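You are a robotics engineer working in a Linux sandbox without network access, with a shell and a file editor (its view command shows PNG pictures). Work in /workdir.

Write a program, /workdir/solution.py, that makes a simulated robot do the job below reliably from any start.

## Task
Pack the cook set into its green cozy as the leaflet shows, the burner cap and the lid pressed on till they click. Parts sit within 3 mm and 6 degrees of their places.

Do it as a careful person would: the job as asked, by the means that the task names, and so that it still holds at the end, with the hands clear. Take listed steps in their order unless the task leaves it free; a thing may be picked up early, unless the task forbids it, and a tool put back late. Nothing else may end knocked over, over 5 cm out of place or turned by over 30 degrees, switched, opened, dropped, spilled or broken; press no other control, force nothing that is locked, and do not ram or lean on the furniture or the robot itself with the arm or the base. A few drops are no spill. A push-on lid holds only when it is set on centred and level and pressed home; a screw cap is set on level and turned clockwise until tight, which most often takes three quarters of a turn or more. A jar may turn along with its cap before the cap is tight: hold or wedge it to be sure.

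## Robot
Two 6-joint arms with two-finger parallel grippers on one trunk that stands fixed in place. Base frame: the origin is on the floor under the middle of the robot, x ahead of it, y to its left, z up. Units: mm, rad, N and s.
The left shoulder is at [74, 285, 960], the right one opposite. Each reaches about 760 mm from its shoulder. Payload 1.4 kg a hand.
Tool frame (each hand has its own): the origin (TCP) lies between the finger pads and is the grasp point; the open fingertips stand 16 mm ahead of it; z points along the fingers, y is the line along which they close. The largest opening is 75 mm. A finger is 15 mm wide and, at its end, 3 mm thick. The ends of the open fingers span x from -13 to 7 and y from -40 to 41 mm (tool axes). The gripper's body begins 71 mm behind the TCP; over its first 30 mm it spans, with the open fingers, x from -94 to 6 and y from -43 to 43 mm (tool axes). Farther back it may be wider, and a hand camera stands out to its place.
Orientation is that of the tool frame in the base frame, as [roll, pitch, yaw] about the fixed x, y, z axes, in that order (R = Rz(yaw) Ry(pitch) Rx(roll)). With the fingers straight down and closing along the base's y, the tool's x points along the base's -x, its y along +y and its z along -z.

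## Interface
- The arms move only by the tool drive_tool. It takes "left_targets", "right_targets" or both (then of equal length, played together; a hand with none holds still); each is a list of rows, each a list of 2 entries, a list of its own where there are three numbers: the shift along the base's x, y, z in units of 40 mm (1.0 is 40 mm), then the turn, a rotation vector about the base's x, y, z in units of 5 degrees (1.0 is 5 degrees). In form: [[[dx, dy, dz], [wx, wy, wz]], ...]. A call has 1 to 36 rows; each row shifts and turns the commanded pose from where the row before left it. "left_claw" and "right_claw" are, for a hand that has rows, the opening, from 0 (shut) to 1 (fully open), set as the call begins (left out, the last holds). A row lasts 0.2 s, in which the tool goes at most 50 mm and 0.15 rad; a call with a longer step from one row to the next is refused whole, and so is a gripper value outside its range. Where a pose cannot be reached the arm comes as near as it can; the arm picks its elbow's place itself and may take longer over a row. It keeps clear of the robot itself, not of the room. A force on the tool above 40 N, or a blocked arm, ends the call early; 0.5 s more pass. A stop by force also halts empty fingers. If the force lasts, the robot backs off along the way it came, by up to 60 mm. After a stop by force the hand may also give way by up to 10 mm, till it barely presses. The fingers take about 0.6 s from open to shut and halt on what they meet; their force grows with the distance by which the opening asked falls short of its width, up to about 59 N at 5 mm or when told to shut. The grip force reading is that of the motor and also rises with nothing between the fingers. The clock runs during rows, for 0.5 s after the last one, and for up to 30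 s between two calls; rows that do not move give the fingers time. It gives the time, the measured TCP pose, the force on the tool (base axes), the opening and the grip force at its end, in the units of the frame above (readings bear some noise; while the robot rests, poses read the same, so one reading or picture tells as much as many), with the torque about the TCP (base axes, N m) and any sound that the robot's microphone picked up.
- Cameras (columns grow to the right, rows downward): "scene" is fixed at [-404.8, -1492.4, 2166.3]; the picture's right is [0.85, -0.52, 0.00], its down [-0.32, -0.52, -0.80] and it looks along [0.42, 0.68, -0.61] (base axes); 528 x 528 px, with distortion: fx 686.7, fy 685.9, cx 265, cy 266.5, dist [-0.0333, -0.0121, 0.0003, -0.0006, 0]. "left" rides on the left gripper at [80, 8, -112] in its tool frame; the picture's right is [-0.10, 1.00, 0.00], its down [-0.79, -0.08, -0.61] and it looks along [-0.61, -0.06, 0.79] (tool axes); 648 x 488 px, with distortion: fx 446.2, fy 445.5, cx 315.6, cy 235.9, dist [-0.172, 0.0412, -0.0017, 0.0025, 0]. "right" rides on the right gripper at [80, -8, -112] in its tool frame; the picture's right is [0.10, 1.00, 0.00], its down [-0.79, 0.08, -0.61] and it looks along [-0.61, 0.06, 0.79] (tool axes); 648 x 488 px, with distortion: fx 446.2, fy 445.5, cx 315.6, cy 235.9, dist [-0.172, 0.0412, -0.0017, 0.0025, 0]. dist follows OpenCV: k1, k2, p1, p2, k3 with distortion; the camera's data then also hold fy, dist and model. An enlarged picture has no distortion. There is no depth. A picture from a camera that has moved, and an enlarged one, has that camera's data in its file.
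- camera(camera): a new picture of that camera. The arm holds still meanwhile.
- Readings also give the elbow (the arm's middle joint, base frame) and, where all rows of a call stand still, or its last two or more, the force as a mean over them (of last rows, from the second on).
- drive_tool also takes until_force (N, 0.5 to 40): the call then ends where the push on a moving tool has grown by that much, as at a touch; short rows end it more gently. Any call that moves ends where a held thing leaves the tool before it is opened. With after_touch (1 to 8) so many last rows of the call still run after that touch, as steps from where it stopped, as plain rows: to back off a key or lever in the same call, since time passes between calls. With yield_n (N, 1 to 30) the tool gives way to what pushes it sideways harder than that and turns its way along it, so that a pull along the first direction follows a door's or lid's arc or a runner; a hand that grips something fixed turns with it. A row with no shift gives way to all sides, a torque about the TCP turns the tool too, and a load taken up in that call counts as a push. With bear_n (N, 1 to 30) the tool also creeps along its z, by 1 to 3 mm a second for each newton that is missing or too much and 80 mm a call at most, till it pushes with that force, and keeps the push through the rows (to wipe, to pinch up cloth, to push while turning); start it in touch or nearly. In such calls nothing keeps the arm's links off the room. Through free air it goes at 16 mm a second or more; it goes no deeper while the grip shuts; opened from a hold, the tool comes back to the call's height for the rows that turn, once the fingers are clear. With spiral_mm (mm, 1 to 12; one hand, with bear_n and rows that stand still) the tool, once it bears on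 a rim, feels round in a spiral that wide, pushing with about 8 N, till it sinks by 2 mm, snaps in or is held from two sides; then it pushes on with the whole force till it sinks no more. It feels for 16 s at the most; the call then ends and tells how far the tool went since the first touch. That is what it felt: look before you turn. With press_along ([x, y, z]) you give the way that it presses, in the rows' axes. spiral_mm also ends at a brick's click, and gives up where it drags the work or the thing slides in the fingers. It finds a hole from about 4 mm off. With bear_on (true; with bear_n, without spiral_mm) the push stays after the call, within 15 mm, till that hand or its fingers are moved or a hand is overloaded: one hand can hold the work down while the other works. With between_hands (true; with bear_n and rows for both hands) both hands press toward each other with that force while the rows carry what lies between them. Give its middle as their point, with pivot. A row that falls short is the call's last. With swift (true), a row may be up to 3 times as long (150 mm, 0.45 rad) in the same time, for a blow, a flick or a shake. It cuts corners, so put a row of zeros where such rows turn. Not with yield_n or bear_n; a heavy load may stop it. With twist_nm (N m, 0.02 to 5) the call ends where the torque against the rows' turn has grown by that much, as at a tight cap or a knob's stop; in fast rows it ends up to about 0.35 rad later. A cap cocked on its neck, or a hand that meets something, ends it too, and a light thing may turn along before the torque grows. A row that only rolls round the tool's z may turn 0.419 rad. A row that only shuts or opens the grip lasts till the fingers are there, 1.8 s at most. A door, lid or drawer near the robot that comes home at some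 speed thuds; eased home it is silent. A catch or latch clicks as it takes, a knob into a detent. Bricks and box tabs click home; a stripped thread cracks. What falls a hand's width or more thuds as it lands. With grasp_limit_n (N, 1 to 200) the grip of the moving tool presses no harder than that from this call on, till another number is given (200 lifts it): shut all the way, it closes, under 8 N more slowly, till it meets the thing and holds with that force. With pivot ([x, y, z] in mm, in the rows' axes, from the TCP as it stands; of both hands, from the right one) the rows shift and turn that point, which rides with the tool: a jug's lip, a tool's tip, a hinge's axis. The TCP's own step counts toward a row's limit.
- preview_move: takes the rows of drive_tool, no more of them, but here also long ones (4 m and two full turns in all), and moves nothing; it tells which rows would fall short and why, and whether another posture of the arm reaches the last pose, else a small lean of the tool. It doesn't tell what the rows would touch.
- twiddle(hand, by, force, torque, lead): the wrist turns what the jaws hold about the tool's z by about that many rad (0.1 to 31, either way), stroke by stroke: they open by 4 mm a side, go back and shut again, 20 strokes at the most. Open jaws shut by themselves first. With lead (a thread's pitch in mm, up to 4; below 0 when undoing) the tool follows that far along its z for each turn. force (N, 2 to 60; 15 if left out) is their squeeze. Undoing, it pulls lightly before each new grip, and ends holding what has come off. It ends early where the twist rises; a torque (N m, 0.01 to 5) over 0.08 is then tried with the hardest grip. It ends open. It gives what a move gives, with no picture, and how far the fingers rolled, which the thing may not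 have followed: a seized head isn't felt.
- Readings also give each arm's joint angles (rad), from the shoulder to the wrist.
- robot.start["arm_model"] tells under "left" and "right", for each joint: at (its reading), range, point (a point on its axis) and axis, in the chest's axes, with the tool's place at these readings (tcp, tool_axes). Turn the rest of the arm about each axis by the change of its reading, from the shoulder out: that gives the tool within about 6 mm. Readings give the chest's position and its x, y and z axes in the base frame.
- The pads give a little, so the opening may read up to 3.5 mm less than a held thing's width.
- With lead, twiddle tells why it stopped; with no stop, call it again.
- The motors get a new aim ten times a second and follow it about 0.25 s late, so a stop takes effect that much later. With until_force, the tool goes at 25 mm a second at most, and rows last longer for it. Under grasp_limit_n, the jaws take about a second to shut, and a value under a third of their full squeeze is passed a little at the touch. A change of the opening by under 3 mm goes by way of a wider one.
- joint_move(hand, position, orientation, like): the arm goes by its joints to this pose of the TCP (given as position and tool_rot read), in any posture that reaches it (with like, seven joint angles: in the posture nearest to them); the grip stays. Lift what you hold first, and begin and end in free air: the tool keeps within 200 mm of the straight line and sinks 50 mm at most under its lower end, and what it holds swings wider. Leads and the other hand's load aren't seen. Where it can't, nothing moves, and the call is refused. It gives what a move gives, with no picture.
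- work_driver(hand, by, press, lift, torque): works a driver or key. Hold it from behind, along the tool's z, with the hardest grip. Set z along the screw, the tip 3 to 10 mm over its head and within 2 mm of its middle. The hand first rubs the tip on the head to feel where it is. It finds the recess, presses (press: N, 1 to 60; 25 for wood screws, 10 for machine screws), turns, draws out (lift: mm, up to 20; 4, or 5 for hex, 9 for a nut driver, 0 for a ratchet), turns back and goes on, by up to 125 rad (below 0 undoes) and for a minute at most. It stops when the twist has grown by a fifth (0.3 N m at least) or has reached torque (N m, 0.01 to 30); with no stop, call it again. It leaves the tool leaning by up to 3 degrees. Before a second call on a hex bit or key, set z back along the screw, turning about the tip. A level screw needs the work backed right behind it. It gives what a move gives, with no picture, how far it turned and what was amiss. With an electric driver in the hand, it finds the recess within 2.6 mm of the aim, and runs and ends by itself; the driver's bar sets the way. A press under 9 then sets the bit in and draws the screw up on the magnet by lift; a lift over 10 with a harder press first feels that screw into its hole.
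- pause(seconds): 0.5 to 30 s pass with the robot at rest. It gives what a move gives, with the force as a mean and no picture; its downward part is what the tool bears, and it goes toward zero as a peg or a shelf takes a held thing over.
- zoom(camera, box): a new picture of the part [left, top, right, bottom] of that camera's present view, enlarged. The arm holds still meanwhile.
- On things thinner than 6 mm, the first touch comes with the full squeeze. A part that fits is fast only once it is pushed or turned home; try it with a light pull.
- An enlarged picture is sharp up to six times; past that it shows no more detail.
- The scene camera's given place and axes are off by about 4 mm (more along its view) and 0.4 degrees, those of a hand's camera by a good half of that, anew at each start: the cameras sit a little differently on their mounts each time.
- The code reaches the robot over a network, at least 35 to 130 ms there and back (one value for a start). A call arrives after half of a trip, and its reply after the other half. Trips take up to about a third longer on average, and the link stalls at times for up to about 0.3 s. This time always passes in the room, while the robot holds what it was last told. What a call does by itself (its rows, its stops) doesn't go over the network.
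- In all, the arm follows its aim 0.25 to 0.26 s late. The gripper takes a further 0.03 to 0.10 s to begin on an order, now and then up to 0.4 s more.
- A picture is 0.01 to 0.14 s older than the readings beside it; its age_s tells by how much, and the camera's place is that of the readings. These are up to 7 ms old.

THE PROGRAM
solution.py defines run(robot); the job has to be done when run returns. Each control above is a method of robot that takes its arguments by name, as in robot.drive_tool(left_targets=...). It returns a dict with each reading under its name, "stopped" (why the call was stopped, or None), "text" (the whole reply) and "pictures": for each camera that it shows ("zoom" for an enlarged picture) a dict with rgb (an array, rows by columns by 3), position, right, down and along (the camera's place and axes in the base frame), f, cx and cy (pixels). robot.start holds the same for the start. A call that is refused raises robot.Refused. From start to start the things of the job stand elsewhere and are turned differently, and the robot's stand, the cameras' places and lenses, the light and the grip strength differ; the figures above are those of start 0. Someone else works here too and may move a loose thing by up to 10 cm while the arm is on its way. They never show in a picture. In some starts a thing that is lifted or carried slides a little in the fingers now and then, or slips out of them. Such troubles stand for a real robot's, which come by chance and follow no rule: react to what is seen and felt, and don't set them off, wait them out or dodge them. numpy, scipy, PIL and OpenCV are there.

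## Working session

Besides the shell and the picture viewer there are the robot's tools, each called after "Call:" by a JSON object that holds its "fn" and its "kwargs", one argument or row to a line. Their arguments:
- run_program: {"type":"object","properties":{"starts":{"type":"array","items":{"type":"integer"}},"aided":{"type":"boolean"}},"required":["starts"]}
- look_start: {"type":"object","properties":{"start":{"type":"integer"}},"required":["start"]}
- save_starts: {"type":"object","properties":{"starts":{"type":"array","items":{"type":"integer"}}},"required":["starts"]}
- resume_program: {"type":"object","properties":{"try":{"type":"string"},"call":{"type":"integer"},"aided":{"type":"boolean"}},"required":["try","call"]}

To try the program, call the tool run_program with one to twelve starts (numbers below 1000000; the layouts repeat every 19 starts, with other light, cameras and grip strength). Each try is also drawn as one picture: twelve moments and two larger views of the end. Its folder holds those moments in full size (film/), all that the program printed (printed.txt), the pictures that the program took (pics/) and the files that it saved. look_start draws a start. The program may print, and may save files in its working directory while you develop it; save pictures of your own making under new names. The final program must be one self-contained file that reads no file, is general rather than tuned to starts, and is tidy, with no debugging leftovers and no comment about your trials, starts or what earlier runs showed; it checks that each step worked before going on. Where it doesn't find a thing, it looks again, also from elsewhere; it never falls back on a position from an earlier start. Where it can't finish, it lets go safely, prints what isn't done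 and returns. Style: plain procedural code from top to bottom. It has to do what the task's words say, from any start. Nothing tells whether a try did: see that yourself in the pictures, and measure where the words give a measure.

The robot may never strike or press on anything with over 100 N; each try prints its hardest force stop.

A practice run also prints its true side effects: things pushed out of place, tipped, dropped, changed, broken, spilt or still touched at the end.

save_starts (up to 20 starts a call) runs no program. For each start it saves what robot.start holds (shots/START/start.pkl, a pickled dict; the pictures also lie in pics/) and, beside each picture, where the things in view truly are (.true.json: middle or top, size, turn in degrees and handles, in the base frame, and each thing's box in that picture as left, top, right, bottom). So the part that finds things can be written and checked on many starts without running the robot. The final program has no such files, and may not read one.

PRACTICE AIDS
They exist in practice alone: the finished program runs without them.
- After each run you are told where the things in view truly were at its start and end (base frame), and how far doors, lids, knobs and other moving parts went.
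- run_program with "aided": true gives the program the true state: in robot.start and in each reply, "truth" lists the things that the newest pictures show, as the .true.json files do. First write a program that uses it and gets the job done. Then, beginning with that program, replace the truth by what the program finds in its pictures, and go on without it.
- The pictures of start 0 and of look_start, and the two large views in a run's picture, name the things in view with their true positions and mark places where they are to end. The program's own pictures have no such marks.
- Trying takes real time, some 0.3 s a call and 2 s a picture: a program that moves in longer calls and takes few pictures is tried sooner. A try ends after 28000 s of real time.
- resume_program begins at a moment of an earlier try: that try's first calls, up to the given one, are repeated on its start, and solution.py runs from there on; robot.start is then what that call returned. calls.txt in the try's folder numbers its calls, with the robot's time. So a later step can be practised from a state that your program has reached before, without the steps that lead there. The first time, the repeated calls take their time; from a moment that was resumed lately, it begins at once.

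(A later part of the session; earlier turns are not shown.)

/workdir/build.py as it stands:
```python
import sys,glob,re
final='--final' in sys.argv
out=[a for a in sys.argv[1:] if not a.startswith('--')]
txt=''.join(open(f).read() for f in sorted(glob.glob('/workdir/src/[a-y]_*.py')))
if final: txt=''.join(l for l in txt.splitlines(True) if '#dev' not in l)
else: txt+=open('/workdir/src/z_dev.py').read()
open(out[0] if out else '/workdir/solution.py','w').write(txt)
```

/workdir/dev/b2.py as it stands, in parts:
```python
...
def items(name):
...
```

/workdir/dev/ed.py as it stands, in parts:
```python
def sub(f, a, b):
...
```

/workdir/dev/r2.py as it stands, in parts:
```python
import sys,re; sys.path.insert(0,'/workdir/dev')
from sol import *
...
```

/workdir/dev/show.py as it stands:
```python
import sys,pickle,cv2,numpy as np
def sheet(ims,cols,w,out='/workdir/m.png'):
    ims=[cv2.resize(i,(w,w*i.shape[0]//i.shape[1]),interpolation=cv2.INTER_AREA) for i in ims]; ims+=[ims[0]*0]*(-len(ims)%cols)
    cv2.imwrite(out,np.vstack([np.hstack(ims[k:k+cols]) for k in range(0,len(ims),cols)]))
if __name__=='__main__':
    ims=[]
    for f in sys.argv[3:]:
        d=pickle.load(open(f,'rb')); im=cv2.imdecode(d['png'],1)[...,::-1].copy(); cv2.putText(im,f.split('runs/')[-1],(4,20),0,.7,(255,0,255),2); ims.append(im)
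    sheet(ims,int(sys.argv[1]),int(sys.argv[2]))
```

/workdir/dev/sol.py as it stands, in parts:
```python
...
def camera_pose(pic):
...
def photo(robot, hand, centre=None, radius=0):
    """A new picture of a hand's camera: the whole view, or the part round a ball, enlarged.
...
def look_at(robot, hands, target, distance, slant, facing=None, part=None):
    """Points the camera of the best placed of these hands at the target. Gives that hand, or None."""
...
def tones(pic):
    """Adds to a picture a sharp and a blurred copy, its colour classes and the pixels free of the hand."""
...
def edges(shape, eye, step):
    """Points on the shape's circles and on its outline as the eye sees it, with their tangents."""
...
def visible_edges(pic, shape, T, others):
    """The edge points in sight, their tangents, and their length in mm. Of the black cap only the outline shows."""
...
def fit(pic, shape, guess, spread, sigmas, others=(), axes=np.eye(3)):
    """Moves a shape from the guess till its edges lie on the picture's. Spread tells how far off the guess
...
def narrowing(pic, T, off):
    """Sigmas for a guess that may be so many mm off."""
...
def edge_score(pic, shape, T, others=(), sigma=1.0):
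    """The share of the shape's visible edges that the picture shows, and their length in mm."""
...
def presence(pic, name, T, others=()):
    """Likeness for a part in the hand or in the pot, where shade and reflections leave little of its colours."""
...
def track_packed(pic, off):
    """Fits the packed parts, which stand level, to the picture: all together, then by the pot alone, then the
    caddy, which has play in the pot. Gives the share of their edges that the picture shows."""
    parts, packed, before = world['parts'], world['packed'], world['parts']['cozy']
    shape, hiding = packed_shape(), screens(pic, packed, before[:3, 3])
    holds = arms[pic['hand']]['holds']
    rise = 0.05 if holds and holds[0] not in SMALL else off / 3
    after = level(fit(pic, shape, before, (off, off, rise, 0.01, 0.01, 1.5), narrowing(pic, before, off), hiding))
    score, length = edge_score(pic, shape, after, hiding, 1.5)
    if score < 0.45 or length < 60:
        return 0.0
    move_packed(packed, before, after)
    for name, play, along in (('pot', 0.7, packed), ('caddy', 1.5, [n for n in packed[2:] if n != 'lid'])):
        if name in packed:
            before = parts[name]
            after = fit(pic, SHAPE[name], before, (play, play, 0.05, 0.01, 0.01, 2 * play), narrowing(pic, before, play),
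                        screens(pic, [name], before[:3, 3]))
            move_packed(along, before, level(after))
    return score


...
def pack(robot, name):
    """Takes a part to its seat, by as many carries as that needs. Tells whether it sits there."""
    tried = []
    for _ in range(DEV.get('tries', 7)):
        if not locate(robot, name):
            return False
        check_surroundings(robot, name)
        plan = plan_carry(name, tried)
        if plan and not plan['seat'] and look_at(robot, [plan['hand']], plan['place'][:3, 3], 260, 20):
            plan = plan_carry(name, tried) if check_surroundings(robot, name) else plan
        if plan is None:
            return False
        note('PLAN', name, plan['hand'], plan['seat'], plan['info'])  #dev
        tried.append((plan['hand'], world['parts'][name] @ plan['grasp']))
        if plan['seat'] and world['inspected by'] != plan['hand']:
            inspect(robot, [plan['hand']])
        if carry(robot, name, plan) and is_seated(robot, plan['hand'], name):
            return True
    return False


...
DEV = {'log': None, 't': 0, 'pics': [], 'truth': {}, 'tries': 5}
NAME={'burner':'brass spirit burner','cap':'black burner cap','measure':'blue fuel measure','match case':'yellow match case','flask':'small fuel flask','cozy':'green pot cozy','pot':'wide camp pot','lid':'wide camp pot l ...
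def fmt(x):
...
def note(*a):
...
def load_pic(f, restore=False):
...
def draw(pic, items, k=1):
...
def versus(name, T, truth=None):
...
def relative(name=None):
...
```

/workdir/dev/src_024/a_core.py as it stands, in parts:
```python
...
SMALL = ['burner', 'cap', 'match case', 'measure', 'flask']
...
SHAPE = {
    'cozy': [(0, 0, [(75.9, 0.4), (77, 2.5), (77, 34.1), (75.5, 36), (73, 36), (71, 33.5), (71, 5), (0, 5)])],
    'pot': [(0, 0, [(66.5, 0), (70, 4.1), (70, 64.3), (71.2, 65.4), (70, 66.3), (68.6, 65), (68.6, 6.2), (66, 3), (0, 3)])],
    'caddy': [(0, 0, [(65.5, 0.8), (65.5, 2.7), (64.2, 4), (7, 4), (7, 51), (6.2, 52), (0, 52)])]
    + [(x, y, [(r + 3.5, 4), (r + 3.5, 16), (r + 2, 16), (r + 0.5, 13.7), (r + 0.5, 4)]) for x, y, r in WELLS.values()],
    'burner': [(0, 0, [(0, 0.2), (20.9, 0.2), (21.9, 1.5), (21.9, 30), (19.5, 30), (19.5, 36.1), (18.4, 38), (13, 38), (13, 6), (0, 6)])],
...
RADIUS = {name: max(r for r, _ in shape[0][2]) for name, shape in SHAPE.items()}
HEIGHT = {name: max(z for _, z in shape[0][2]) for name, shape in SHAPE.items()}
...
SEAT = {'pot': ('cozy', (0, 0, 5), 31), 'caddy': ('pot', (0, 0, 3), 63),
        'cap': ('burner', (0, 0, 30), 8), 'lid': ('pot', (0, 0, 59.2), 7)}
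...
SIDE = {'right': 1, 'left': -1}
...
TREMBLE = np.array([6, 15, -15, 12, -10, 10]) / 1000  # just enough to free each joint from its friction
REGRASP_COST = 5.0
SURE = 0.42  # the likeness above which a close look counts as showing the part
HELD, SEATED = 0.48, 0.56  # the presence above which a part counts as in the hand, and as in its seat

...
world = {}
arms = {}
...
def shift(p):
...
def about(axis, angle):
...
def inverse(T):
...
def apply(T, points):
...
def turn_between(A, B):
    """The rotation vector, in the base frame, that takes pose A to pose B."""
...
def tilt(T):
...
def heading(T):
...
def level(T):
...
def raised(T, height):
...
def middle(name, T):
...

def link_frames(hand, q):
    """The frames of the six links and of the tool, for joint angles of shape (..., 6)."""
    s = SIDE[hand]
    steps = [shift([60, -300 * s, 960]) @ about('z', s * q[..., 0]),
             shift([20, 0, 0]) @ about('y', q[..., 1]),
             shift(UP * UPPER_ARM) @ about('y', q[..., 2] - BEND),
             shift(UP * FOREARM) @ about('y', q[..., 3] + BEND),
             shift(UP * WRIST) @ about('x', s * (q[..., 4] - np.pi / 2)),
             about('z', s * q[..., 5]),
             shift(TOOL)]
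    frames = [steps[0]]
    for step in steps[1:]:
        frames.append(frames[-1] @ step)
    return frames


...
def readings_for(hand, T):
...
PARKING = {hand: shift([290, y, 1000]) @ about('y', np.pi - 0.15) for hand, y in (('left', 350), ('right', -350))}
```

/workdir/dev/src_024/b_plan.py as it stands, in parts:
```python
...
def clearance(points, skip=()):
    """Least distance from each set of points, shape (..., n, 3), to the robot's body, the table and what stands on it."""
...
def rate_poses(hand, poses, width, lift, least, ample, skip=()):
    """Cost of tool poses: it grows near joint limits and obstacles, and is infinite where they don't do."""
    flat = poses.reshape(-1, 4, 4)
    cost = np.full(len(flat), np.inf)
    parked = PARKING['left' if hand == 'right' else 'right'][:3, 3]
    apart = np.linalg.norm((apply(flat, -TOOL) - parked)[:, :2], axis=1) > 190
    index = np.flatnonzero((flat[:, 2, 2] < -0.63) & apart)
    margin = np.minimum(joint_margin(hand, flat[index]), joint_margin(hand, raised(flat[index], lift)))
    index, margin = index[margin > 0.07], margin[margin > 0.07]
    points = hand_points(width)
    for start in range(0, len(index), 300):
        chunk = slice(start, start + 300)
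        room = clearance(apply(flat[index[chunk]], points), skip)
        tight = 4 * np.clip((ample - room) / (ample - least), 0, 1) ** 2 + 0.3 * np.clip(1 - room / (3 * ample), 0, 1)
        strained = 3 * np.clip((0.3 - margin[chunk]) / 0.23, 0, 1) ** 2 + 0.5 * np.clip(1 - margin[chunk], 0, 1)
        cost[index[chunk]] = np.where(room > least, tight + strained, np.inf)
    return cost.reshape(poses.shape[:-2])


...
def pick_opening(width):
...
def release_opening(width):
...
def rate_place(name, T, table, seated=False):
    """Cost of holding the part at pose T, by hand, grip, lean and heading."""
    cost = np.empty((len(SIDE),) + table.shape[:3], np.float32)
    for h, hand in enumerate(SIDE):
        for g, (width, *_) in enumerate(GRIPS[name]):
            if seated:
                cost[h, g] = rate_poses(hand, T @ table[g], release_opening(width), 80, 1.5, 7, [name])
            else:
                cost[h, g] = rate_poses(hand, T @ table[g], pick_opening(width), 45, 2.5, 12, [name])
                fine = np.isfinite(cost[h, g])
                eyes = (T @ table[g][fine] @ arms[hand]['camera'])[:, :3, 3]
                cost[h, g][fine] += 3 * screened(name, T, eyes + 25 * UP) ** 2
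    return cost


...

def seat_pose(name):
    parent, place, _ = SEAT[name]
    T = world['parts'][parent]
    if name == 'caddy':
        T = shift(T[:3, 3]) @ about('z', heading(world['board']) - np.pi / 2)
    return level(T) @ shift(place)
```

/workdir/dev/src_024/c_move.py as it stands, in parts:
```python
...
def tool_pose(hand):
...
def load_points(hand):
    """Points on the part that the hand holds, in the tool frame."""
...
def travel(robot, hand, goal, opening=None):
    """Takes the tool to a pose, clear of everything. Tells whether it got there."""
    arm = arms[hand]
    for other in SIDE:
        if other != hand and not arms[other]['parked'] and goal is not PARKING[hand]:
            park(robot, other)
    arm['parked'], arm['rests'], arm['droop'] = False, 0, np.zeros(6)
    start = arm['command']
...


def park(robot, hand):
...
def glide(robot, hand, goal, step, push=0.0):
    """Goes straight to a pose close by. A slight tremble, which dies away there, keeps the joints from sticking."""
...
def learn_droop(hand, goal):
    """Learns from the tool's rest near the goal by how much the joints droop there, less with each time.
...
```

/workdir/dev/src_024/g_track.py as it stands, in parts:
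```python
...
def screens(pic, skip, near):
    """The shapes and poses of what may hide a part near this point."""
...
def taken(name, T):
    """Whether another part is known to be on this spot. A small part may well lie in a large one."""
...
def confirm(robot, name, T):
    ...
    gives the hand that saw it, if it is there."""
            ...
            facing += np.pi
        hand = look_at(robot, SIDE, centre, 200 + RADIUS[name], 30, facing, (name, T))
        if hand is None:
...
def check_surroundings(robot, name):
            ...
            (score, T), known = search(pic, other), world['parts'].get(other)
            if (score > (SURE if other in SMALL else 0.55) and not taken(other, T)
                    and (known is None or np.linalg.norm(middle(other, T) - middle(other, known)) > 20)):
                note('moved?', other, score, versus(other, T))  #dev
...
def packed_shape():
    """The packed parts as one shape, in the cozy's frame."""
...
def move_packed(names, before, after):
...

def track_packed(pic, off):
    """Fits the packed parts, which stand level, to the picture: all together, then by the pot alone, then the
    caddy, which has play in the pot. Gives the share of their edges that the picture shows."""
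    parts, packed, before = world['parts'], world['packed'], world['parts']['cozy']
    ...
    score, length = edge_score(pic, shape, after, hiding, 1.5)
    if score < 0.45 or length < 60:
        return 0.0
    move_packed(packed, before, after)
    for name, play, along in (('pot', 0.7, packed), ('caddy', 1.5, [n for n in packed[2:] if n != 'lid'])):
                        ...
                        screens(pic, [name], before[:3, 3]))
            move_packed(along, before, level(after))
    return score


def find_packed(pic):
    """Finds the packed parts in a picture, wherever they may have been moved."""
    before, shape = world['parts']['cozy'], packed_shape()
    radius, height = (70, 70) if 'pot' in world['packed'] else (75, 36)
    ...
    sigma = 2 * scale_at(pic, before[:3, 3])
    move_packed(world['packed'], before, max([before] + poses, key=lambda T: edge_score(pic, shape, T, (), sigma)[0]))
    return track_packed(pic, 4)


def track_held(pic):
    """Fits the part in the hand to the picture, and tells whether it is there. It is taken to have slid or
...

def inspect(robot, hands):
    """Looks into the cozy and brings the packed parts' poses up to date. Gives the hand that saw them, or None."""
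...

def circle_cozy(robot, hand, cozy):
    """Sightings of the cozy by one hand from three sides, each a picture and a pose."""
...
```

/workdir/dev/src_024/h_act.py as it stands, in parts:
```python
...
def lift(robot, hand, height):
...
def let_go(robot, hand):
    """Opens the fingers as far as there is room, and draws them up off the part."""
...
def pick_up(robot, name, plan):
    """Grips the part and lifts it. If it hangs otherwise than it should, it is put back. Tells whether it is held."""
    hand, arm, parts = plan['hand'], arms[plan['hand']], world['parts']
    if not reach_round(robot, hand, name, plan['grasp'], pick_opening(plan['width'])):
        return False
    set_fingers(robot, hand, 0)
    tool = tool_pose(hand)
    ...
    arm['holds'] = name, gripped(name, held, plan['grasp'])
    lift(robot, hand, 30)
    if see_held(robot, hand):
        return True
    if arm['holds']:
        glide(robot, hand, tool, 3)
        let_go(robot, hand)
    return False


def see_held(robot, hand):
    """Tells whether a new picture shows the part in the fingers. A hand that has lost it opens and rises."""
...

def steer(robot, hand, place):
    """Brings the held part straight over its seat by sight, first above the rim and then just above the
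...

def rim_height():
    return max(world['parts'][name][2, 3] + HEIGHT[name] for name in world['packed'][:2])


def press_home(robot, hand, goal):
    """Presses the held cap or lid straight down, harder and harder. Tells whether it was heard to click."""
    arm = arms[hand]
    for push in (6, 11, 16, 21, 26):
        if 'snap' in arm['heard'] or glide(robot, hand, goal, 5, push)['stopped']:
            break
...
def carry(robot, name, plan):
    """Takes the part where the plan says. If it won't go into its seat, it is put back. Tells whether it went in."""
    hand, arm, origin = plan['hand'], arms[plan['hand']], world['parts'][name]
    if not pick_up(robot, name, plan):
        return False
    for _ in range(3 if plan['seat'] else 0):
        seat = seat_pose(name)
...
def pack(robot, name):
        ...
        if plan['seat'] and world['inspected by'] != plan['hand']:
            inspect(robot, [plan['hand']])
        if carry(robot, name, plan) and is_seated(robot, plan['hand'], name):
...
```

```bash
cd /workdir; cat dev/ed.py; cat > /tmp/e1.py <<'E'
import sys; sys.path.insert(0,'/workdir/dev')
from ed import sub
# planner: prefer grips whose camera stays above the rim
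sub('b_plan.py','''                cost[h, g] = rate_poses(hand, T @ table[g], release_opening(width), 80, 1.5, 7, [name])
''','''                cost[h, g] = rate_poses(hand, T @ table[g], release_opening(width), 80, 1.5, 7, [name])
                eyes = (raised(T, SEAT[name][2] + 6) @ table[g] @ arms[hand]['camera'])[..., 2, 3]
                cost[h, g] += 3 * np.clip(1 - (eyes - rim_height()) / OVER_RIM, 0, 1) ** 2
''')
sub('b_plan.py','''def seat_pose(name):''','''def rim_height():
    return max(world['parts'][name][2, 3] + HEIGHT[name] for name in world['packed'][:2])


def in_cozy(point):
    return np.linalg.norm((point - world['parts']['cozy'][:3, 3])[:2]) < RADIUS['cozy']


def seat_pose(name):''')
sub('h_act.py','''def rim_height():
    return max(world['parts'][name][2, 3] + HEIGHT[name] for name in world['packed'][:2])


''','')
sub('a_core.py','''REGRASP_COST = 5.0
''','''REGRASP_COST = 5.0
OVER_RIM = 35.0  # a camera that is lower than this over the pot's rim sees too little of what is inside
''')
# tracking
sub('g_track.py','200 + RADIUS[name], 30, facing, (name, T))',"200 + RADIUS[name], 45 if name == 'cap' else 30, facing, (name, T))")
sub('g_track.py','''and not taken(other, T)
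''','''and not taken(other, T) and not in_cozy(middle(other, T))
''')
sub('g_track.py','def track_packed(pic, off):','def track_packed(pic, off, least):')
sub('g_track.py','''which has play in the pot. Gives the share of their edges that the picture shows."""''','''which has play in the pot. Tells whether the picture shows at least that share of their edges."""''')
sub('g_track.py','''    if score < 0.45 or length < 60:
        return 0.0
''','''    note('   packed', pic.get('n'), score, length, (after - before)[:3, 3])  #dev
    if score < least or length < 60:
        return False
''')
sub('g_track.py','''            move_packed(along, before, level(after))
    return score
''','''            move_packed(along, before, level(after))
    return True
''')
sub('g_track.py','''    """Finds the packed parts in a picture, wherever they may have been moved."""
    before, shape''','''    """Finds the packed parts in a picture, where they were or wherever they have been moved. Tells whether it did."""
    if track_packed(pic, 4, 0.72):
        return True
    before, shape''')
sub('g_track.py','''    move_packed(world['packed'], before, max([before] + poses, key=lambda T: edge_score(pic, shape, T, (), sigma)[0]))
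    return track_packed(pic, 4)
''','''    hiding = screens(pic, world['packed'], before[:3, 3])
    poses = sorted(poses, key=lambda T: -edge_score(pic, shape, T, hiding, sigma)[0])[:3] + [before]
    poses = [level(fit(pic, shape, T, (6, 6, 2, 0.01, 0.01, 4), narrowing(pic, T, 4), hiding)) for T in poses]
    after = max(poses, key=lambda T: edge_score(pic, shape, T, hiding, 1.5)[0])
    move_packed(world['packed'], before, after)
    if track_packed(pic, 2, 0.6):
        return True
    move_packed(world['packed'], after, before)
    return False
''')
old=open('/workdir/src/g_track.py').read()
a=old.index('def inspect('); b=old.index('def circle_cozy')
new='''def inspect(robot, hand, slant=30):
    """Looks into the cozy, with this hand if it can, and brings the packed parts' poses up to date.
    Gives the hand that saw them, or None."""
    world['inspected by'] = None
    for distance in (280, 380):
        centre = middle('pot', world['parts']['cozy'])
        hand = look_at(robot, [hand], centre, distance, slant) or look_at(robot, SIDE, centre, distance, slant)
        if hand is None:
            break
        if find_packed(photo(robot, hand, centre, 105) if distance < 300 else photo(robot, hand)):
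            note('inspect', hand, DEV['n'], relative())  #dev
            world['inspected by'] = hand
            break
    return world['inspected by']


def shows_seated(pic, name):
    """Whether the picture shows the part level, centred and down in its seat."""
    seat = seat_pose(name)
    hiding = screens(pic, [name], seat[:3, 3])
    fits = [fit(pic, SHAPE[name], raised(world['parts'][name], up), (1, 1, 2, 3, 3, 4), narrowing(pic, seat, 1.5), hiding)
            for up in (0, 5, 12)]
    score, T = max([(presence(pic, name, T, hiding), T) for T in fits], key=lambda item: item[0])
    miss = inverse(seat) @ T
    note('seated?', name, pic['n'], score, 'miss', miss[:3, 3], tilt(miss), 'yaw %.1f' % np.degrees(heading(miss)), relative(name))  #dev
    return score > SEATED and np.linalg.norm(miss[:2, 3]) < 3 and abs(miss[2, 3]) < 3.5 and tilt(miss) < 5


def is_seated(robot, hand, name):
    """Checks by sight, from up to three sides, that the part sits in its seat, and counts it as packed if so."""
    parts, known = world['parts'], dict(world['parts'])
    world['packed'].append(name)
    parts[name] = shift(seat_pose(name)[:3, 3]) @ about('z', heading(parts[name]))
    for eye, slant in ((hand, 30), (other_hand(hand), 25), (hand, 12)):
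        eye = inspect(robot, eye, slant)
        if eye and shows_seated(photo(robot, eye, middle(name, parts[name]), RADIUS[name] + 25), name):
            return True
    world['packed'].remove(name)
    parts.update(known)
    world['inspected by'] = None
    return False


'''
open('/workdir/src/g_track.py','w').write(old[:a]+new+old[b:])
sub('a_core.py','''def link_frames(hand, q):''','''def other_hand(hand):
    return 'left' if hand == 'right' else 'right'


def link_frames(hand, q):''')
sub('b_plan.py',"PARKING['left' if hand == 'right' else 'right']","PARKING[other_hand(hand)]")
sub('c_move.py','''    for other in SIDE:
        if other != hand and not arms[other]['parked'] and goal is not PARKING[hand]:
            park(robot, other)
''','''    if not arms[other_hand(hand)]['parked'] and goal is not PARKING[hand]:
        park(robot, other_hand(hand))
''')
# acting
sub('h_act.py',"inspect(robot, [plan['hand']])","inspect(robot, plan['hand'])")
old=open('/workdir/src/h_act.py').read()
a=old.index('def steer('); b=old.index('def press_home')
new='''def look_past(robot, hand):
    """Moves the held part a little aside, to where the camera sees most of the packed parts, and finds them
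    from there. Tells whether it did."""
    pic, cozy, shape = tones(photo(robot, hand)), world['parts']['cozy'], packed_shape()
    offsets = [(r * np.cos(a), r * np.sin(a), 10) for r in (0, 50, 90) for a in np.radians(np.arange(0, 360, 30))]
    poses = shift(offsets) @ tool_pose(hand)
    costs = rate_poses(hand, poses, arms[hand]['width'], 0, 6, 15) + np.linalg.norm(offsets, axis=1) / 60
    costs[clearance(apply(poses, load_points(hand))) < 8] = np.inf
    for i in np.flatnonzero(np.isfinite(costs)):
        view = dict(pic, joints=readings_for(hand, poses[i]))
        costs[i] -= 4 * np.log(10 + visible_edges(view, shape, cozy, screens(view, world['packed'], cozy[:3, 3]))[2])
    note('  past', np.array(offsets[costs.argmin()]), costs.min())  #dev
    glide(robot, hand, poses[costs.argmin()], 10)
    return find_packed(photo(robot, hand))


def shows_rim(pic):
    """Whether enough of the packed pot shows past a large part in the hand."""
    pot = world['parts'].get('pot')
    return pot is not None and visible_edges(pic, SHAPE['pot'], pot, screens(pic, ['pot'], pot[:3, 3]))[2] > 120


def steer(robot, hand, place):
    """Brings the held part straight over its seat, first above the rim and then just above the seat's mouth:
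    by sight where the view allows, else by what was last seen. Gives the tool's pose with the part seated, or None."""
    arm = arms[hand]
    name, held = arm['holds']
    if name in ('pot', 'lid') and not look_past(robot, hand):
        return None

    def seat_now():
        seat = seat_pose(name)
        return seat @ about('z', heading(place) - heading(seat))

    off = 1.5 if name in ('pot', 'lid') else 3
    for low, height, within in ((False, rim_height() - place[2, 3] + 14, 3), (True, SEAT[name][2] + 6, 1)):
        for attempt in range(7):
            goal = raised(seat_now() @ inverse(arm['holds'][1]), height)
            glide(robot, hand, goal, 6)
            part = tool_pose(hand) @ arm['holds'][1]
            pic = photo(robot, hand, part[:3, 3], 75) if name in SMALL else photo(robot, hand)
            learn_droop(hand, goal)
            if not low or camera_pose(pic)[2, 3] > rim_height() + OVER_RIM:
                if not track_held(pic) or np.linalg.norm(turn_between(held, arm['holds'][1]) * [1, 1, 0.5]) > 0.1:
                    return None
                if name in SMALL or shows_rim(pic):
                    if not (track_packed(pic, off, 0.45 if low else 0.6) or not low and find_packed(photo(robot, hand))):
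                        return None
                    off = 1.5
            miss = inverse(raised(seat_now(), height)) @ tool_pose(hand) @ arm['holds'][1]
            note('  steer', pic['n'], 0.0, 'h', height, 'miss', seat_now()[:3, :3] @ miss[:3, 3], tilt(miss), relative(name))  #dev
            if np.linalg.norm(miss[:2, 3]) > 20:
                return None
            if np.linalg.norm(miss[:2, 3]) < within + attempt / 4 and abs(miss[2, 3]) < 3 + within and tilt(miss) < 1 + within:
                break
        else:
            return None
    return seat_now() @ inverse(arm['holds'][1])


'''
open('/workdir/src/h_act.py','w').write(old[:a]+new+old[b:])
sub('h_act.py','''If it hangs otherwise than it should, it is put back. Tells whether it is held."""''','''If it hangs otherwise than it should, it is put back.
    Gives the pose from which it was lifted, or None."""''')
sub('h_act.py','''pick_opening(plan['width'])):
        return False
''','''pick_opening(plan['width'])):
        return None
''')
sub('h_act.py','''    lift(robot, hand, 30)
    if see_held(robot, hand):
        return True
    if arm['holds']:
        glide(robot, hand, tool, 3)
        let_go(robot, hand)
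    return False
''','''    lift(robot, hand, rim_height() - world['top'] + 10 if in_cozy(tool[:3, 3]) else 30)
    if see_held(robot, hand):
        return tool @ arm['holds'][1]
    if arm['holds']:
        glide(robot, hand, tool, 3)
        let_go(robot, hand)
    return None
''')
sub('h_act.py','''    hand, arm, origin = plan['hand'], arms[plan['hand']], world['parts'][name]
    if not pick_up(robot, name, plan):
        return False
''','''    hand, arm = plan['hand'], arms[plan['hand']]
    origin = pick_up(robot, name, plan)
    if origin is None:
        return False
''')
E
python3 /tmp/e1.py; grep -h " steer " runs/02[24]_start*/log.txt | awk '$6>40 || $6>30{print $4}' | sort -n | uniq -c | tr '\n' ';'; grep -h " steer " runs/02[24]_start*/log.txt | grep -v "pot-cozy" | awk '$6!=18 && $6!=14 && $6!=13 && $6!=69 && $4<0.66' | cut -c1-120
```

```text
def sub(f, a, b):
    f = '/workdir/src/' + f; s = open(f).read()
    assert s.count(a) == 1, (f, a, s.count(a))
    open(f, 'w').write(s.replace(a, b))
      1 0.45;      1 0.46;      5 0.47;      5 0.48;      3 0.49;      9 0.50;      2 0.51;      6 0.52;      1 0.53;      4 0.54;      3 0.55;      4 0.56;      1 0.57;      3 0.58;      5 0.59;      2 0.60;      1 0.61;      1 0.62;      1 0.63;      1 0.64;      2 0.65;      1 0.66;      1 0.67;      2 0.70;      1 0.71;      4 0.73;      3 0.74;      7 0.75;      4 0.76;      6 0.77;     11 0.78;     16 0.79;      7 0.80;     16 0.81;     19 0.82;     13 0.83;     29 0.84;     26 0.85;     30 0.86;     27 0.87;     13 0.88;      6 0.89;      4 0.90;      3 0.91;      1 0.92;  622   steer 104 0.65 h 21.10 miss [-1.1 0.9 -1.2] 0.20 TRUE [-1.0 1.0 19.4] t0
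 1307   steer 207 0.59 h 42.62 miss [-8.2 -2.7 -2.8] 0.30 TRUE [-9.0 -10.0 44.2] t0
 1310   steer 208 0.63 h 42.62 miss [-1.1 -2.5 -0.6] 0.15 TRUE [-3.0 -9.0 46.2] t0
```

```bash
cd /workdir; python3 build.py dev/sol.py; cat > dev/r3.py <<'E'
import sys,re; sys.path.insert(0,'/workdir/dev')
import sol
from sol import *
from show import sheet
DEV['stdout']=True
for n in (50,80,114,134):
    p=load_pic(f'/workdir/runs/024_start11/p/{n:03d}.pkl',True); t=time.time()
    print(n,find_packed(p),versus('cozy',world['parts']['cozy'],p['truth']),'%.1fs'%(time.time()-t))
ims=[]
for run,n in (('024_start11',31),('024_start0',30),('024_start11',245),('021_start15',None),('024_start6',None)):
    import glob
    if n is None or n==245:
        n=[int(l.split()[2]) for l in open(f'/workdir/runs/{run}/log.txt') if ' steer ' in l and ' h 21' in l][-1]
    p=load_pic(f'/workdir/runs/{run}/p/{n:03d}.pkl',True); h=p['hand']; got=[]
    sol.photo=lambda *a,**k:p; sol.glide=lambda r,h,T,s:got.append(T); sol.find_packed=lambda p:True
    t=time.time(); look_past(None,h); print('%.1fs'%(time.time()-t))
    v=dict(p,joints=readings_for(h,got[0])); c=world['parts']['cozy']
    ims.append(draw(v,[(packed_shape(),c,screens(v,world['packed'],c[:3,3]))]))
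sheet(ims,3,520)
E
OMP_NUM_THREADS=1 python3 dev/r3.py
```

```text
   packed 50 0.51 2135.34 [6.2 8.0 -9.9]
   packed 50 0.80 2008.03 [0.0 0.0 -0.0]
50 True [0.5 -15.9 1.8] tilt 0.0/0 0.3s
   packed 80 0.46 2100.71 [6.3 2.6 0.7]
   packed 80 0.83 2015.31 [-0.0 -0.0 0.0]
80 True [-1.1 -15.3 2.0] tilt 0.0/0 0.3s
   packed 114 0.24 2089.65 [-2.4 -1.7 6.2]
   packed 114 0.84 1883.83 [0.0 -0.0 -0.0]
114 True [-0.6 -15.8 1.9] tilt 0.0/0 0.4s
   packed 134 0.66 2111.91 [3.0 -6.0 -4.6]
   packed 134 0.82 2116.16 [-0.0 -0.0 0.0]
134 True [-1.0 -13.9 2.3] tilt 0.0/0 0.3s
  past [-0.0 -90.0 10.0] -25.74
0.1s
  past [45.0 77.9 10.0] -25.40
0.1s
  past [25.0 43.3 10.0] -26.48
0.3s
  past [0.0 90.0 10.0] -26.86
0.3s
  past [0.0 90.0 10.0] -26.81
0.3s
```

View /workdir/m.png

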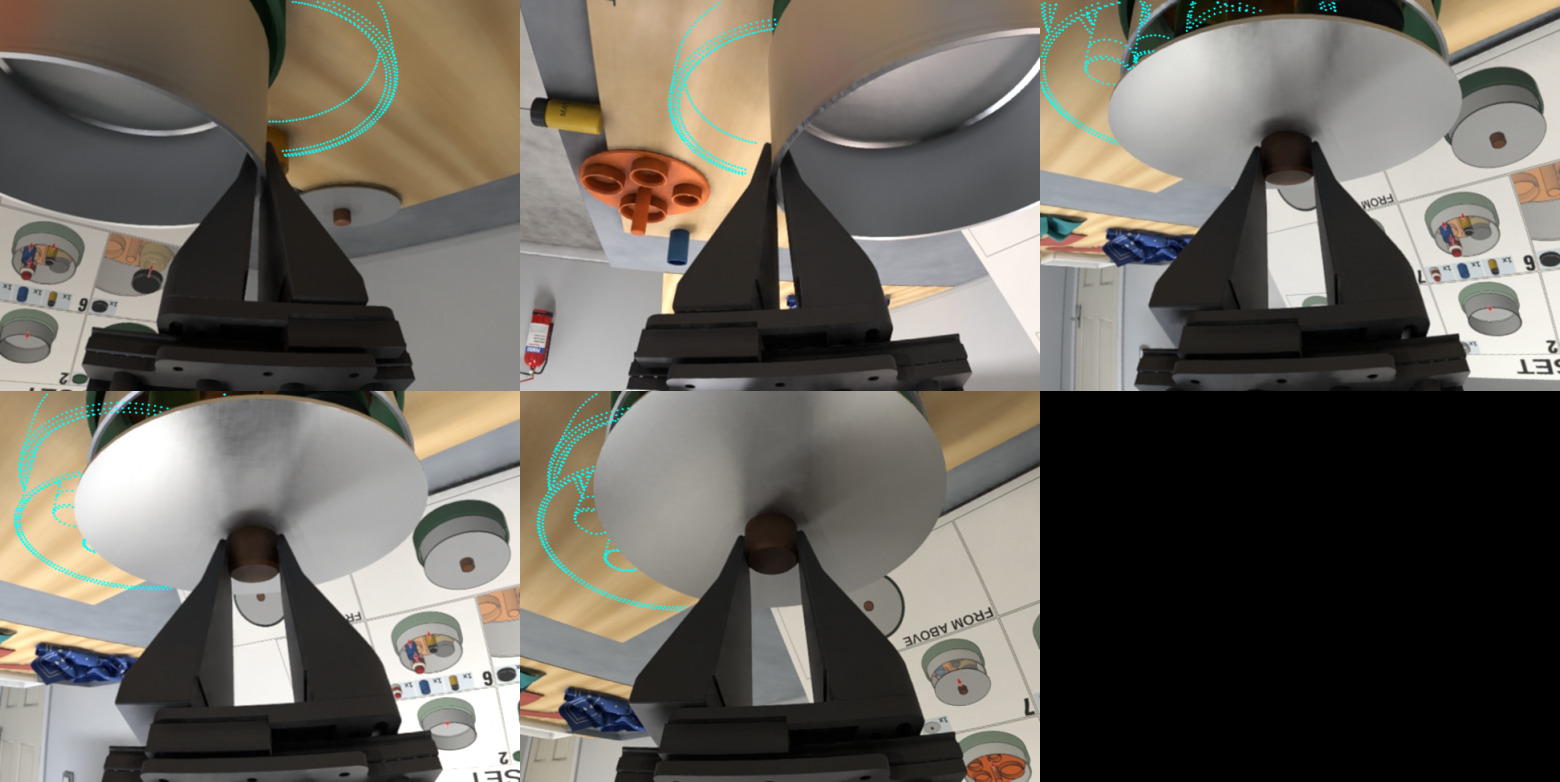

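```bash
cd /workdir; cat > /tmp/e2.py <<'E'
import sys; sys.path.insert(0,'/workdir/dev')
from ed import sub
sub('g_track.py','def track_packed(pic, off, least):','def track_packed(pic, off, rise, least):')
sub('g_track.py','''which has play in the pot. Tells whether the picture shows at least that share of their edges."""''','''which has play in the pot. Off and rise tell how far out they may be, sideways and up.
    Tells whether the picture shows at least that share of their edges."""''')
sub('g_track.py','''    holds = arms[pic['hand']]['holds']
    rise = 0.05 if holds and holds[0] not in SMALL else off / 3
''','')
sub('g_track.py','track_packed(pic, 4, 0.72)','track_packed(pic, 4, 1.5, 0.72)')
sub('g_track.py','track_packed(pic, 2, 0.6)','track_packed(pic, 2, 1, 0.6)')
sub('h_act.py','''                    if not (track_packed(pic, off, 0.45 if low else 0.6) or not low and find_packed(photo(robot, hand))):
                        return None
''','''                    seen = track_packed(pic, off, off / 3 if name in SMALL else 0.05, 0.45 if low else 0.6)
                    if not seen and (low or not look_past(robot, hand)):
                        return None
''')
sub('h_act.py',"for _ in range(DEV.get('tries', 7)):","for _ in range(CARRIES):")
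sub('a_core.py','''REGRASP_COST = 5.0
''','''REGRASP_COST = 5.0
CARRIES = 9  # the most for one part
''')
E
python3 /tmp/e2.py; python3 build.py; cat > dev/r4.py <<'E'
import sys,re; sys.path.insert(0,'/workdir/dev')
from sol import *
import glob
for run in sorted(glob.glob('/workdir/runs/%s_start*'%sys.argv[1])):
    last={}; out=[]; touched=set()
    for f in sorted(glob.glob(run+'/p/*.pkl')):
        d=pickle.load(open(f,'rb')); h=d['arms'][d['hand']]['holds']
        if h: touched.add(NAME[h[0]])
        for k,t in d['truth'].items():
            c=np.array(t['centre'],float)
            if k in last and k not in touched and np.linalg.norm(c-last[k][0])>8: out.append('%s @%d(%d packed) %s->%s t%d>%d'%(k.split()[-1],d['n'],len(d['world']['packed']),fmt(last[k][0]),fmt(c-last[k][0]),last[k][1],t['tilt']))
            last[k]=c,t['tilt']
    print(run[-11:],*out[:4],sep=' | ')
E
OMP_NUM_THREADS=1 python3 dev/r4.py '02[124]' | sed 's/\.0//g'
```

```text
Traceback (most recent call last):
  File "/workdir/dev/r4.py", line 12, in <module>
    last[k]=c,t['tilt']
              ~^^^^^^^^
KeyError: 'tilt'
```

```bash
cd /workdir; sed -i "s/t\['tilt'\]/t.get('tilt',0)/g" dev/r4.py; OMP_NUM_THREADS=1 python3 dev/r4.py '02[124]' | sed 's/\.0//g'
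```

```text
021_start10 | flask @51(0 packed) [586 -269 774]->[8 -4 0] t0>0 | flask @53(0 packed) [594 -273 774]->[38 35 0] t0>6 | flask @54(0 packed) [632 -238 774]->[-29 25 -9] t6>90 | flask @70(0 packed) [609 -202 766]->[-32 -31 -1] t103>90
021_start12 | caddy @21(0 packed) [380 -136 775]->[5 69 0] t0>0
021_start15 | burner @50(3 packed) [593 -347 768]->[3 93 0] t0>0
/021_start4 | flask @23(0 packed) [537 -89 774]->[5 82 0] t0>0
/022_start0
/022_start1
022_start10
/022_start2
/022_start3
/022_start4
/022_start5
/022_start6
/024_start0
024_start11
/024_start2 | burner @19(0 packed) [364 42 768]->[8 56 0] t0>0
/024_start5
/024_start6 | pot @27(1 packed) [374 205 782]->[45 -23 0] t0>0
/024_start7 | cozy @197(4 packed) [556 81 767]->[4 11 0] t0>0 | cozy @198(4 packed) [560 92 767]->[5 9 0] t0>0
/024_start8
/024_start9
```

Call:
{"fn": "run_program", "kwargs": {
  "starts": [13,14,16,17,18,7,27,11],
  "aided": true
}}

```text
start 13: the program ran to its end; ended at 676 s after 344 calls; force stops 0; side effects: none; picture: runs/025_start13/film.png
truly, at the start (base frame, mm): wide camp pot middle [374.0, 205.0, 782.0], turned -90.0 degrees; orange caddy middle [384.0, -150.0, 775.0], turned -90.0 degrees; brass spirit burner middle [441.0, -365.0, 764.0], turned -163.0 degrees; small fuel flask middle [509.0, -279.0, 774.0], turned -147.0 degrees; blue fuel measure middle [308.0, -26.0, 770.0], turned -13.0 degrees; yellow match case middle [266.0, -83.0, 765.0], turned -178.0 degrees; black burner cap middle [494.0, -148.0, 756.0], turned 47.0 degrees; wide camp pot lid middle [493.0, 401.0, 761.0], turned 135.0 degrees; cook set board middle [429.0, 30.0, 744.0], turned -90.0 degrees; green pot cozy middle [454.0, 30.0, 767.0], turned -90.0 degrees
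truly, at the end (base frame, mm): wide camp pot middle [459.0, 30.0, 787.0], turned -55.0 degrees; orange caddy middle [459.0, 29.0, 783.0], turned -90.0 degrees; brass spirit burner middle [459.0, 65.0, 780.0], turned -18.0 degrees; yellow match case middle [416.0, 19.0, 787.0], turned -84.0 degrees; wide camp pot lid middle [459.0, 30.0, 827.0], turned 92.0 degrees; cook set board middle [429.0, 30.0, 744.0], turned -90.0 degrees; green pot cozy middle [458.0, 30.0, 767.0], turned -89.0 degrees
The cook set is packed.

start 14: the program ran to its end; ended at 1100 s after 589 calls; force stops 0; side effects: none; picture: runs/025_start14/film.png
truly, at the start (base frame, mm): wide camp pot middle [374.0, 155.0, 782.0], turned -90.0 degrees; orange caddy middle [384.0, -200.0, 775.0], turned -90.0 degrees; brass spirit burner middle [505.0, 134.0, 768.0], turned -155.0 degrees; small fuel flask middle [354.0, -454.0, 756.0], turned -1.0 degrees; blue fuel measure middle [359.0, -347.0, 770.0], turned -82.0 degrees; yellow match case middle [516.0, -367.0, 774.0], turned -128.0 degrees; black burner cap middle [288.0, -326.0, 756.0], turned 47.0 degrees; wide camp pot lid middle [550.0, 335.0, 759.0], turned -101.0 degrees; green pot cozy middle [454.0, -20.0, 767.0], turned -90.0 degrees; cook set board middle [429.0, -20.0, 744.0], turned -90.0 degrees; cook set leaflet middle [720.0, -48.0, 873.0], turned -94.0 degrees
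truly, at the end (base frame, mm): wide camp pot middle [459.0, -21.0, 787.0], turned -141.0 degrees; orange caddy middle [461.0, -21.0, 783.0], turned -90.0 degrees; brass spirit burner middle [461.0, 16.0, 780.0], turned -115.0 degrees; small fuel flask middle [354.0, -454.0, 756.0], turned -1.0 degrees; blue fuel measure middle [359.0, -347.0, 770.0], turned -82.0 degrees; yellow match case middle [419.0, -31.0, 787.0], turned -103.0 degrees; black burner cap middle [461.0, 16.0, 798.0], turned 42.0 degrees; wide camp pot lid middle [550.0, 335.0, 759.0], turned -101.0 degrees; cook set board middle [429.0, -20.0, 744.0], turned -90.0 degrees; green pot cozy middle [458.0, -20.0, 767.0], turned -90.0 degrees
Not packed: measure, flask, lid

start 16: the program ran to its end; ended at 698 s after 350 calls; force stops 0; side effects: none; picture: runs/025_start16/film.png
truly, at the start (base frame, mm): wide camp pot middle [424.0, 105.0, 782.0], turned -90.0 degrees; orange caddy middle [501.0, -472.0, 773.0], turned -89.0 degrees; brass spirit burner middle [460.0, -232.0, 768.0], turned -64.0 degrees; small fuel flask middle [331.0, -411.0, 774.0], turned -156.0 degrees; blue fuel measure middle [299.0, -153.0, 761.0], turned 20.0 degrees; yellow match case middle [394.0, -298.0, 774.0], turned 81.0 degrees; black burner cap middle [545.0, -319.0, 756.0], turned 87.0 degrees; wide camp pot lid middle [497.0, 277.0, 761.0], turned -81.0 degrees; cook set board middle [479.0, -70.0, 744.0], turned -90.0 degrees; green pot cozy middle [504.0, -70.0, 767.0], turned -90.0 degrees
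truly, at the end (base frame, mm): wide camp pot middle [508.0, -73.0, 787.0], turned -132.0 degrees; orange caddy middle [510.0, -73.0, 783.0], turned -89.0 degrees; brass spirit burner middle [510.0, -37.0, 780.0], turned -47.0 degrees; yellow match case middle [468.0, -83.0, 787.0], turned 46.0 degrees; black burner cap middle [510.0, -37.0, 798.0], turned 156.0 degrees; wide camp pot lid middle [508.0, -73.0, 827.0], turned -160.0 degrees; cook set board middle [479.0, -70.0, 744.0], turned -90.0 degrees; green pot cozy middle [507.0, -72.0, 767.0], turned -89.0 degrees
The cook set is packed.

start 17: the program ran to its end; ended at 690 s after 339 calls; force stops 0; side effects: none; picture: runs/025_start17/film.png
truly, at the start (base frame, mm): wide camp pot middle [361.0, 293.0, 782.0], turned -2.0 degrees; orange caddy middle [334.0, -34.0, 775.0], turned 85.0 degrees; brass spirit burner middle [516.0, -176.0, 768.0], turned -12.0 degrees; small fuel flask middle [327.0, 91.0, 774.0], turned -40.0 degrees; blue fuel measure middle [340.0, -153.0, 770.0], turned -173.0 degrees; yellow match case middle [434.0, -295.0, 765.0], turned 64.0 degrees; black burner cap middle [275.0, -167.0, 755.0], turned -69.0 degrees; wide camp pot lid middle [437.0, 493.0, 761.0], turned -10.0 degrees; cook set board middle [429.0, 130.0, 744.0], turned -90.0 degrees; green pot cozy middle [454.0, 130.0, 767.0], turned -90.0 degrees
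truly, at the end (base frame, mm): wide camp pot middle [455.0, 128.0, 787.0], turned 36.0 degrees; orange caddy middle [456.0, 128.0, 783.0], turned -91.0 degrees; yellow match case middle [414.0, 119.0, 787.0], turned 128.0 degrees; wide camp pot lid middle [455.0, 128.0, 827.0], turned -32.0 degrees; cook set board middle [429.0, 130.0, 744.0], turned -90.0 degrees; green pot cozy middle [454.0, 128.0, 767.0], turned -90.0 degrees; teal pack towel middle [465.0, -612.0, 761.0]
The cook set is packed.

start 18: the program ran to its end; ended at 937 s after 452 calls; force stops 0; side effects: none; picture: runs/025_start18/film.png
truly, at the start (base frame, mm): wide camp pot middle [404.0, 336.0, 782.0], turned -133.0 degrees; orange caddy middle [645.0, -206.0, 775.0], turned 21.0 degrees; brass spirit burner middle [587.0, 276.0, 768.0], turned 178.0 degrees; small fuel flask middle [500.0, -241.0, 774.0], turned 2.0 degrees; blue fuel measure middle [389.0, 12.0, 770.0], turned 24.0 degrees; yellow match case middle [342.0, -183.0, 751.0], turned 84.0 degrees; black burner cap middle [441.0, -267.0, 752.0], turned -98.0 degrees; wide camp pot lid middle [687.0, 462.0, 759.0], turned -164.0 degrees; cook set board middle [529.0, 130.0, 744.0], turned -90.0 degrees; green pot cozy middle [554.0, 130.0, 767.0], turned -90.0 degrees
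truly, at the end (base frame, mm): wide camp pot middle [556.0, 129.0, 787.0], turned -114.0 degrees; orange caddy middle [557.0, 128.0, 783.0], turned -92.0 degrees; blue fuel measure middle [552.0, 84.0, 782.0], turned -45.0 degrees; yellow match case middle [515.0, 119.0, 787.0], turned -68.0 degrees; black burner cap middle [557.0, 163.0, 798.0], turned 28.0 degrees; wide camp pot lid middle [556.0, 129.0, 827.0], turned 142.0 degrees; cook set board middle [529.0, 130.0, 744.0], turned -90.0 degrees; green pot cozy middle [556.0, 129.0, 767.0], turned -90.0 degrees; teal pack towel middle [565.0, -612.0, 761.0]
The cook set is packed.

start 7: the program ran to its end; ended at 1037 s after 484 calls; force stops 0; side effects: none; picture: runs/025_start7/film.png
truly, at the start (base frame, mm): wide camp pot middle [474.0, 255.0, 782.0], turned -90.0 degrees; orange caddy middle [484.0, -100.0, 775.0], turned -90.0 degrees; brass spirit burner middle [458.0, -287.0, 768.0], turned 135.0 degrees; small fuel flask middle [629.0, -207.0, 774.0], turned -73.0 degrees; blue fuel measure middle [345.0, 29.0, 753.0], turned 88.0 degrees; yellow match case middle [559.0, -203.0, 774.0], turned -13.0 degrees; black burner cap middle [565.0, -303.0, 755.0], turned 96.0 degrees; wide camp pot lid middle [659.0, 430.0, 759.0], turned -120.0 degrees; cook set board middle [529.0, 80.0, 744.0], turned -90.0 degrees; green pot cozy middle [554.0, 80.0, 767.0], turned -90.0 degrees; teal pack towel middle [565.0, -662.0, 761.0]
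truly, at the end (base frame, mm): wide camp pot middle [559.0, 81.0, 787.0], turned -141.0 degrees; orange caddy middle [560.0, 82.0, 783.0], turned -92.0 degrees; brass spirit burner middle [562.0, 118.0, 780.0], turned -172.0 degrees; blue fuel measure middle [555.0, 39.0, 782.0], turned -71.0 degrees; yellow match case middle [519.0, 74.0, 787.0], turned 35.0 degrees; black burner cap middle [562.0, 118.0, 798.0], turned -136.0 degrees; wide camp pot lid middle [559.0, 81.0, 827.0], turned -159.0 degrees; cook set board middle [529.0, 80.0, 744.0], turned -90.0 degrees
The cook set is packed.

start 27: the program ran to its end; ended at 641 s after 319 calls; force stops 0; side effects: none; picture: runs/025_start27/film.png
truly, at the start (base frame, mm): wide camp pot middle [357.0, 161.0, 782.0], turned -112.0 degrees; orange caddy middle [492.0, -207.0, 775.0], turned -81.0 degrees; brass spirit burner middle [372.0, -68.0, 768.0], turned -153.0 degrees; small fuel flask middle [370.0, -155.0, 774.0], turned 98.0 degrees; blue fuel measure middle [441.0, -368.0, 770.0], turned -32.0 degrees; yellow match case middle [598.0, -285.0, 774.0], turned -17.0 degrees; black burner cap middle [308.0, -271.0, 751.0], turned 26.0 degrees; wide camp pot lid middle [506.0, 366.0, 761.0], turned -4.0 degrees; cook set board middle [479.0, -20.0, 744.0], turned -90.0 degrees; green pot cozy middle [504.0, -20.0, 767.0], turned -90.0 degrees
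truly, at the end (base frame, mm): wide camp pot middle [507.0, -21.0, 787.0], turned -159.0 degrees; orange caddy middle [508.0, -20.0, 783.0], turned -89.0 degrees; brass spirit burner middle [508.0, 17.0, 780.0], turned -58.0 degrees; yellow match case middle [467.0, -31.0, 787.0], turned -6.0 degrees; black burner cap middle [508.0, 17.0, 798.0], turned -56.0 degrees; wide camp pot lid middle [507.0, -21.0, 827.0], turned -43.0 degrees
The cook set is packed.

start 11: the program ran to its end; ended at 905 s after 423 calls; force stops 0; side effects: none; picture: runs/025_start11/film.png
truly, at the start (base frame, mm): wide camp pot middle [331.0, 192.0, 782.0], turned 176.0 degrees; orange caddy middle [384.0, -200.0, 775.0], turned -90.0 degrees; brass spirit burner middle [522.0, 121.0, 768.0], turned -179.0 degrees; small fuel flask middle [485.0, -457.0, 756.0], turned 175.0 degrees; blue fuel measure middle [536.0, -207.0, 770.0], turned 103.0 degrees; yellow match case middle [435.0, -428.0, 751.0], turned -170.0 degrees; black burner cap middle [569.0, -346.0, 756.0], turned -115.0 degrees; wide camp pot lid middle [577.0, 294.0, 761.0], turned -10.0 degrees; cook set board middle [429.0, -20.0, 744.0], turned -90.0 degrees; green pot cozy middle [454.0, -20.0, 767.0], turned -90.0 degrees; teal pack towel middle [465.0, -762.0, 761.0]
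truly, at the end (base frame, mm): wide camp pot middle [458.0, -21.0, 787.0], turned 155.0 degrees; orange caddy middle [458.0, -23.0, 783.0], turned -89.0 degrees; brass spirit burner middle [457.0, 13.0, 780.0], turned -119.0 degrees; yellow match case middle [417.0, -33.0, 787.0], turned 153.0 degrees; black burner cap middle [457.0, 13.0, 798.0], turned -23.0 degrees; wide camp pot lid middle [458.0, -21.0, 827.0], turned -29.0 degrees; cook set board middle [429.0, -20.0, 744.0], turned -90.0 degrees; green pot cozy middle [457.0, -21.0, 767.0], turned -89.0 degrees
The cook set is packed.
```

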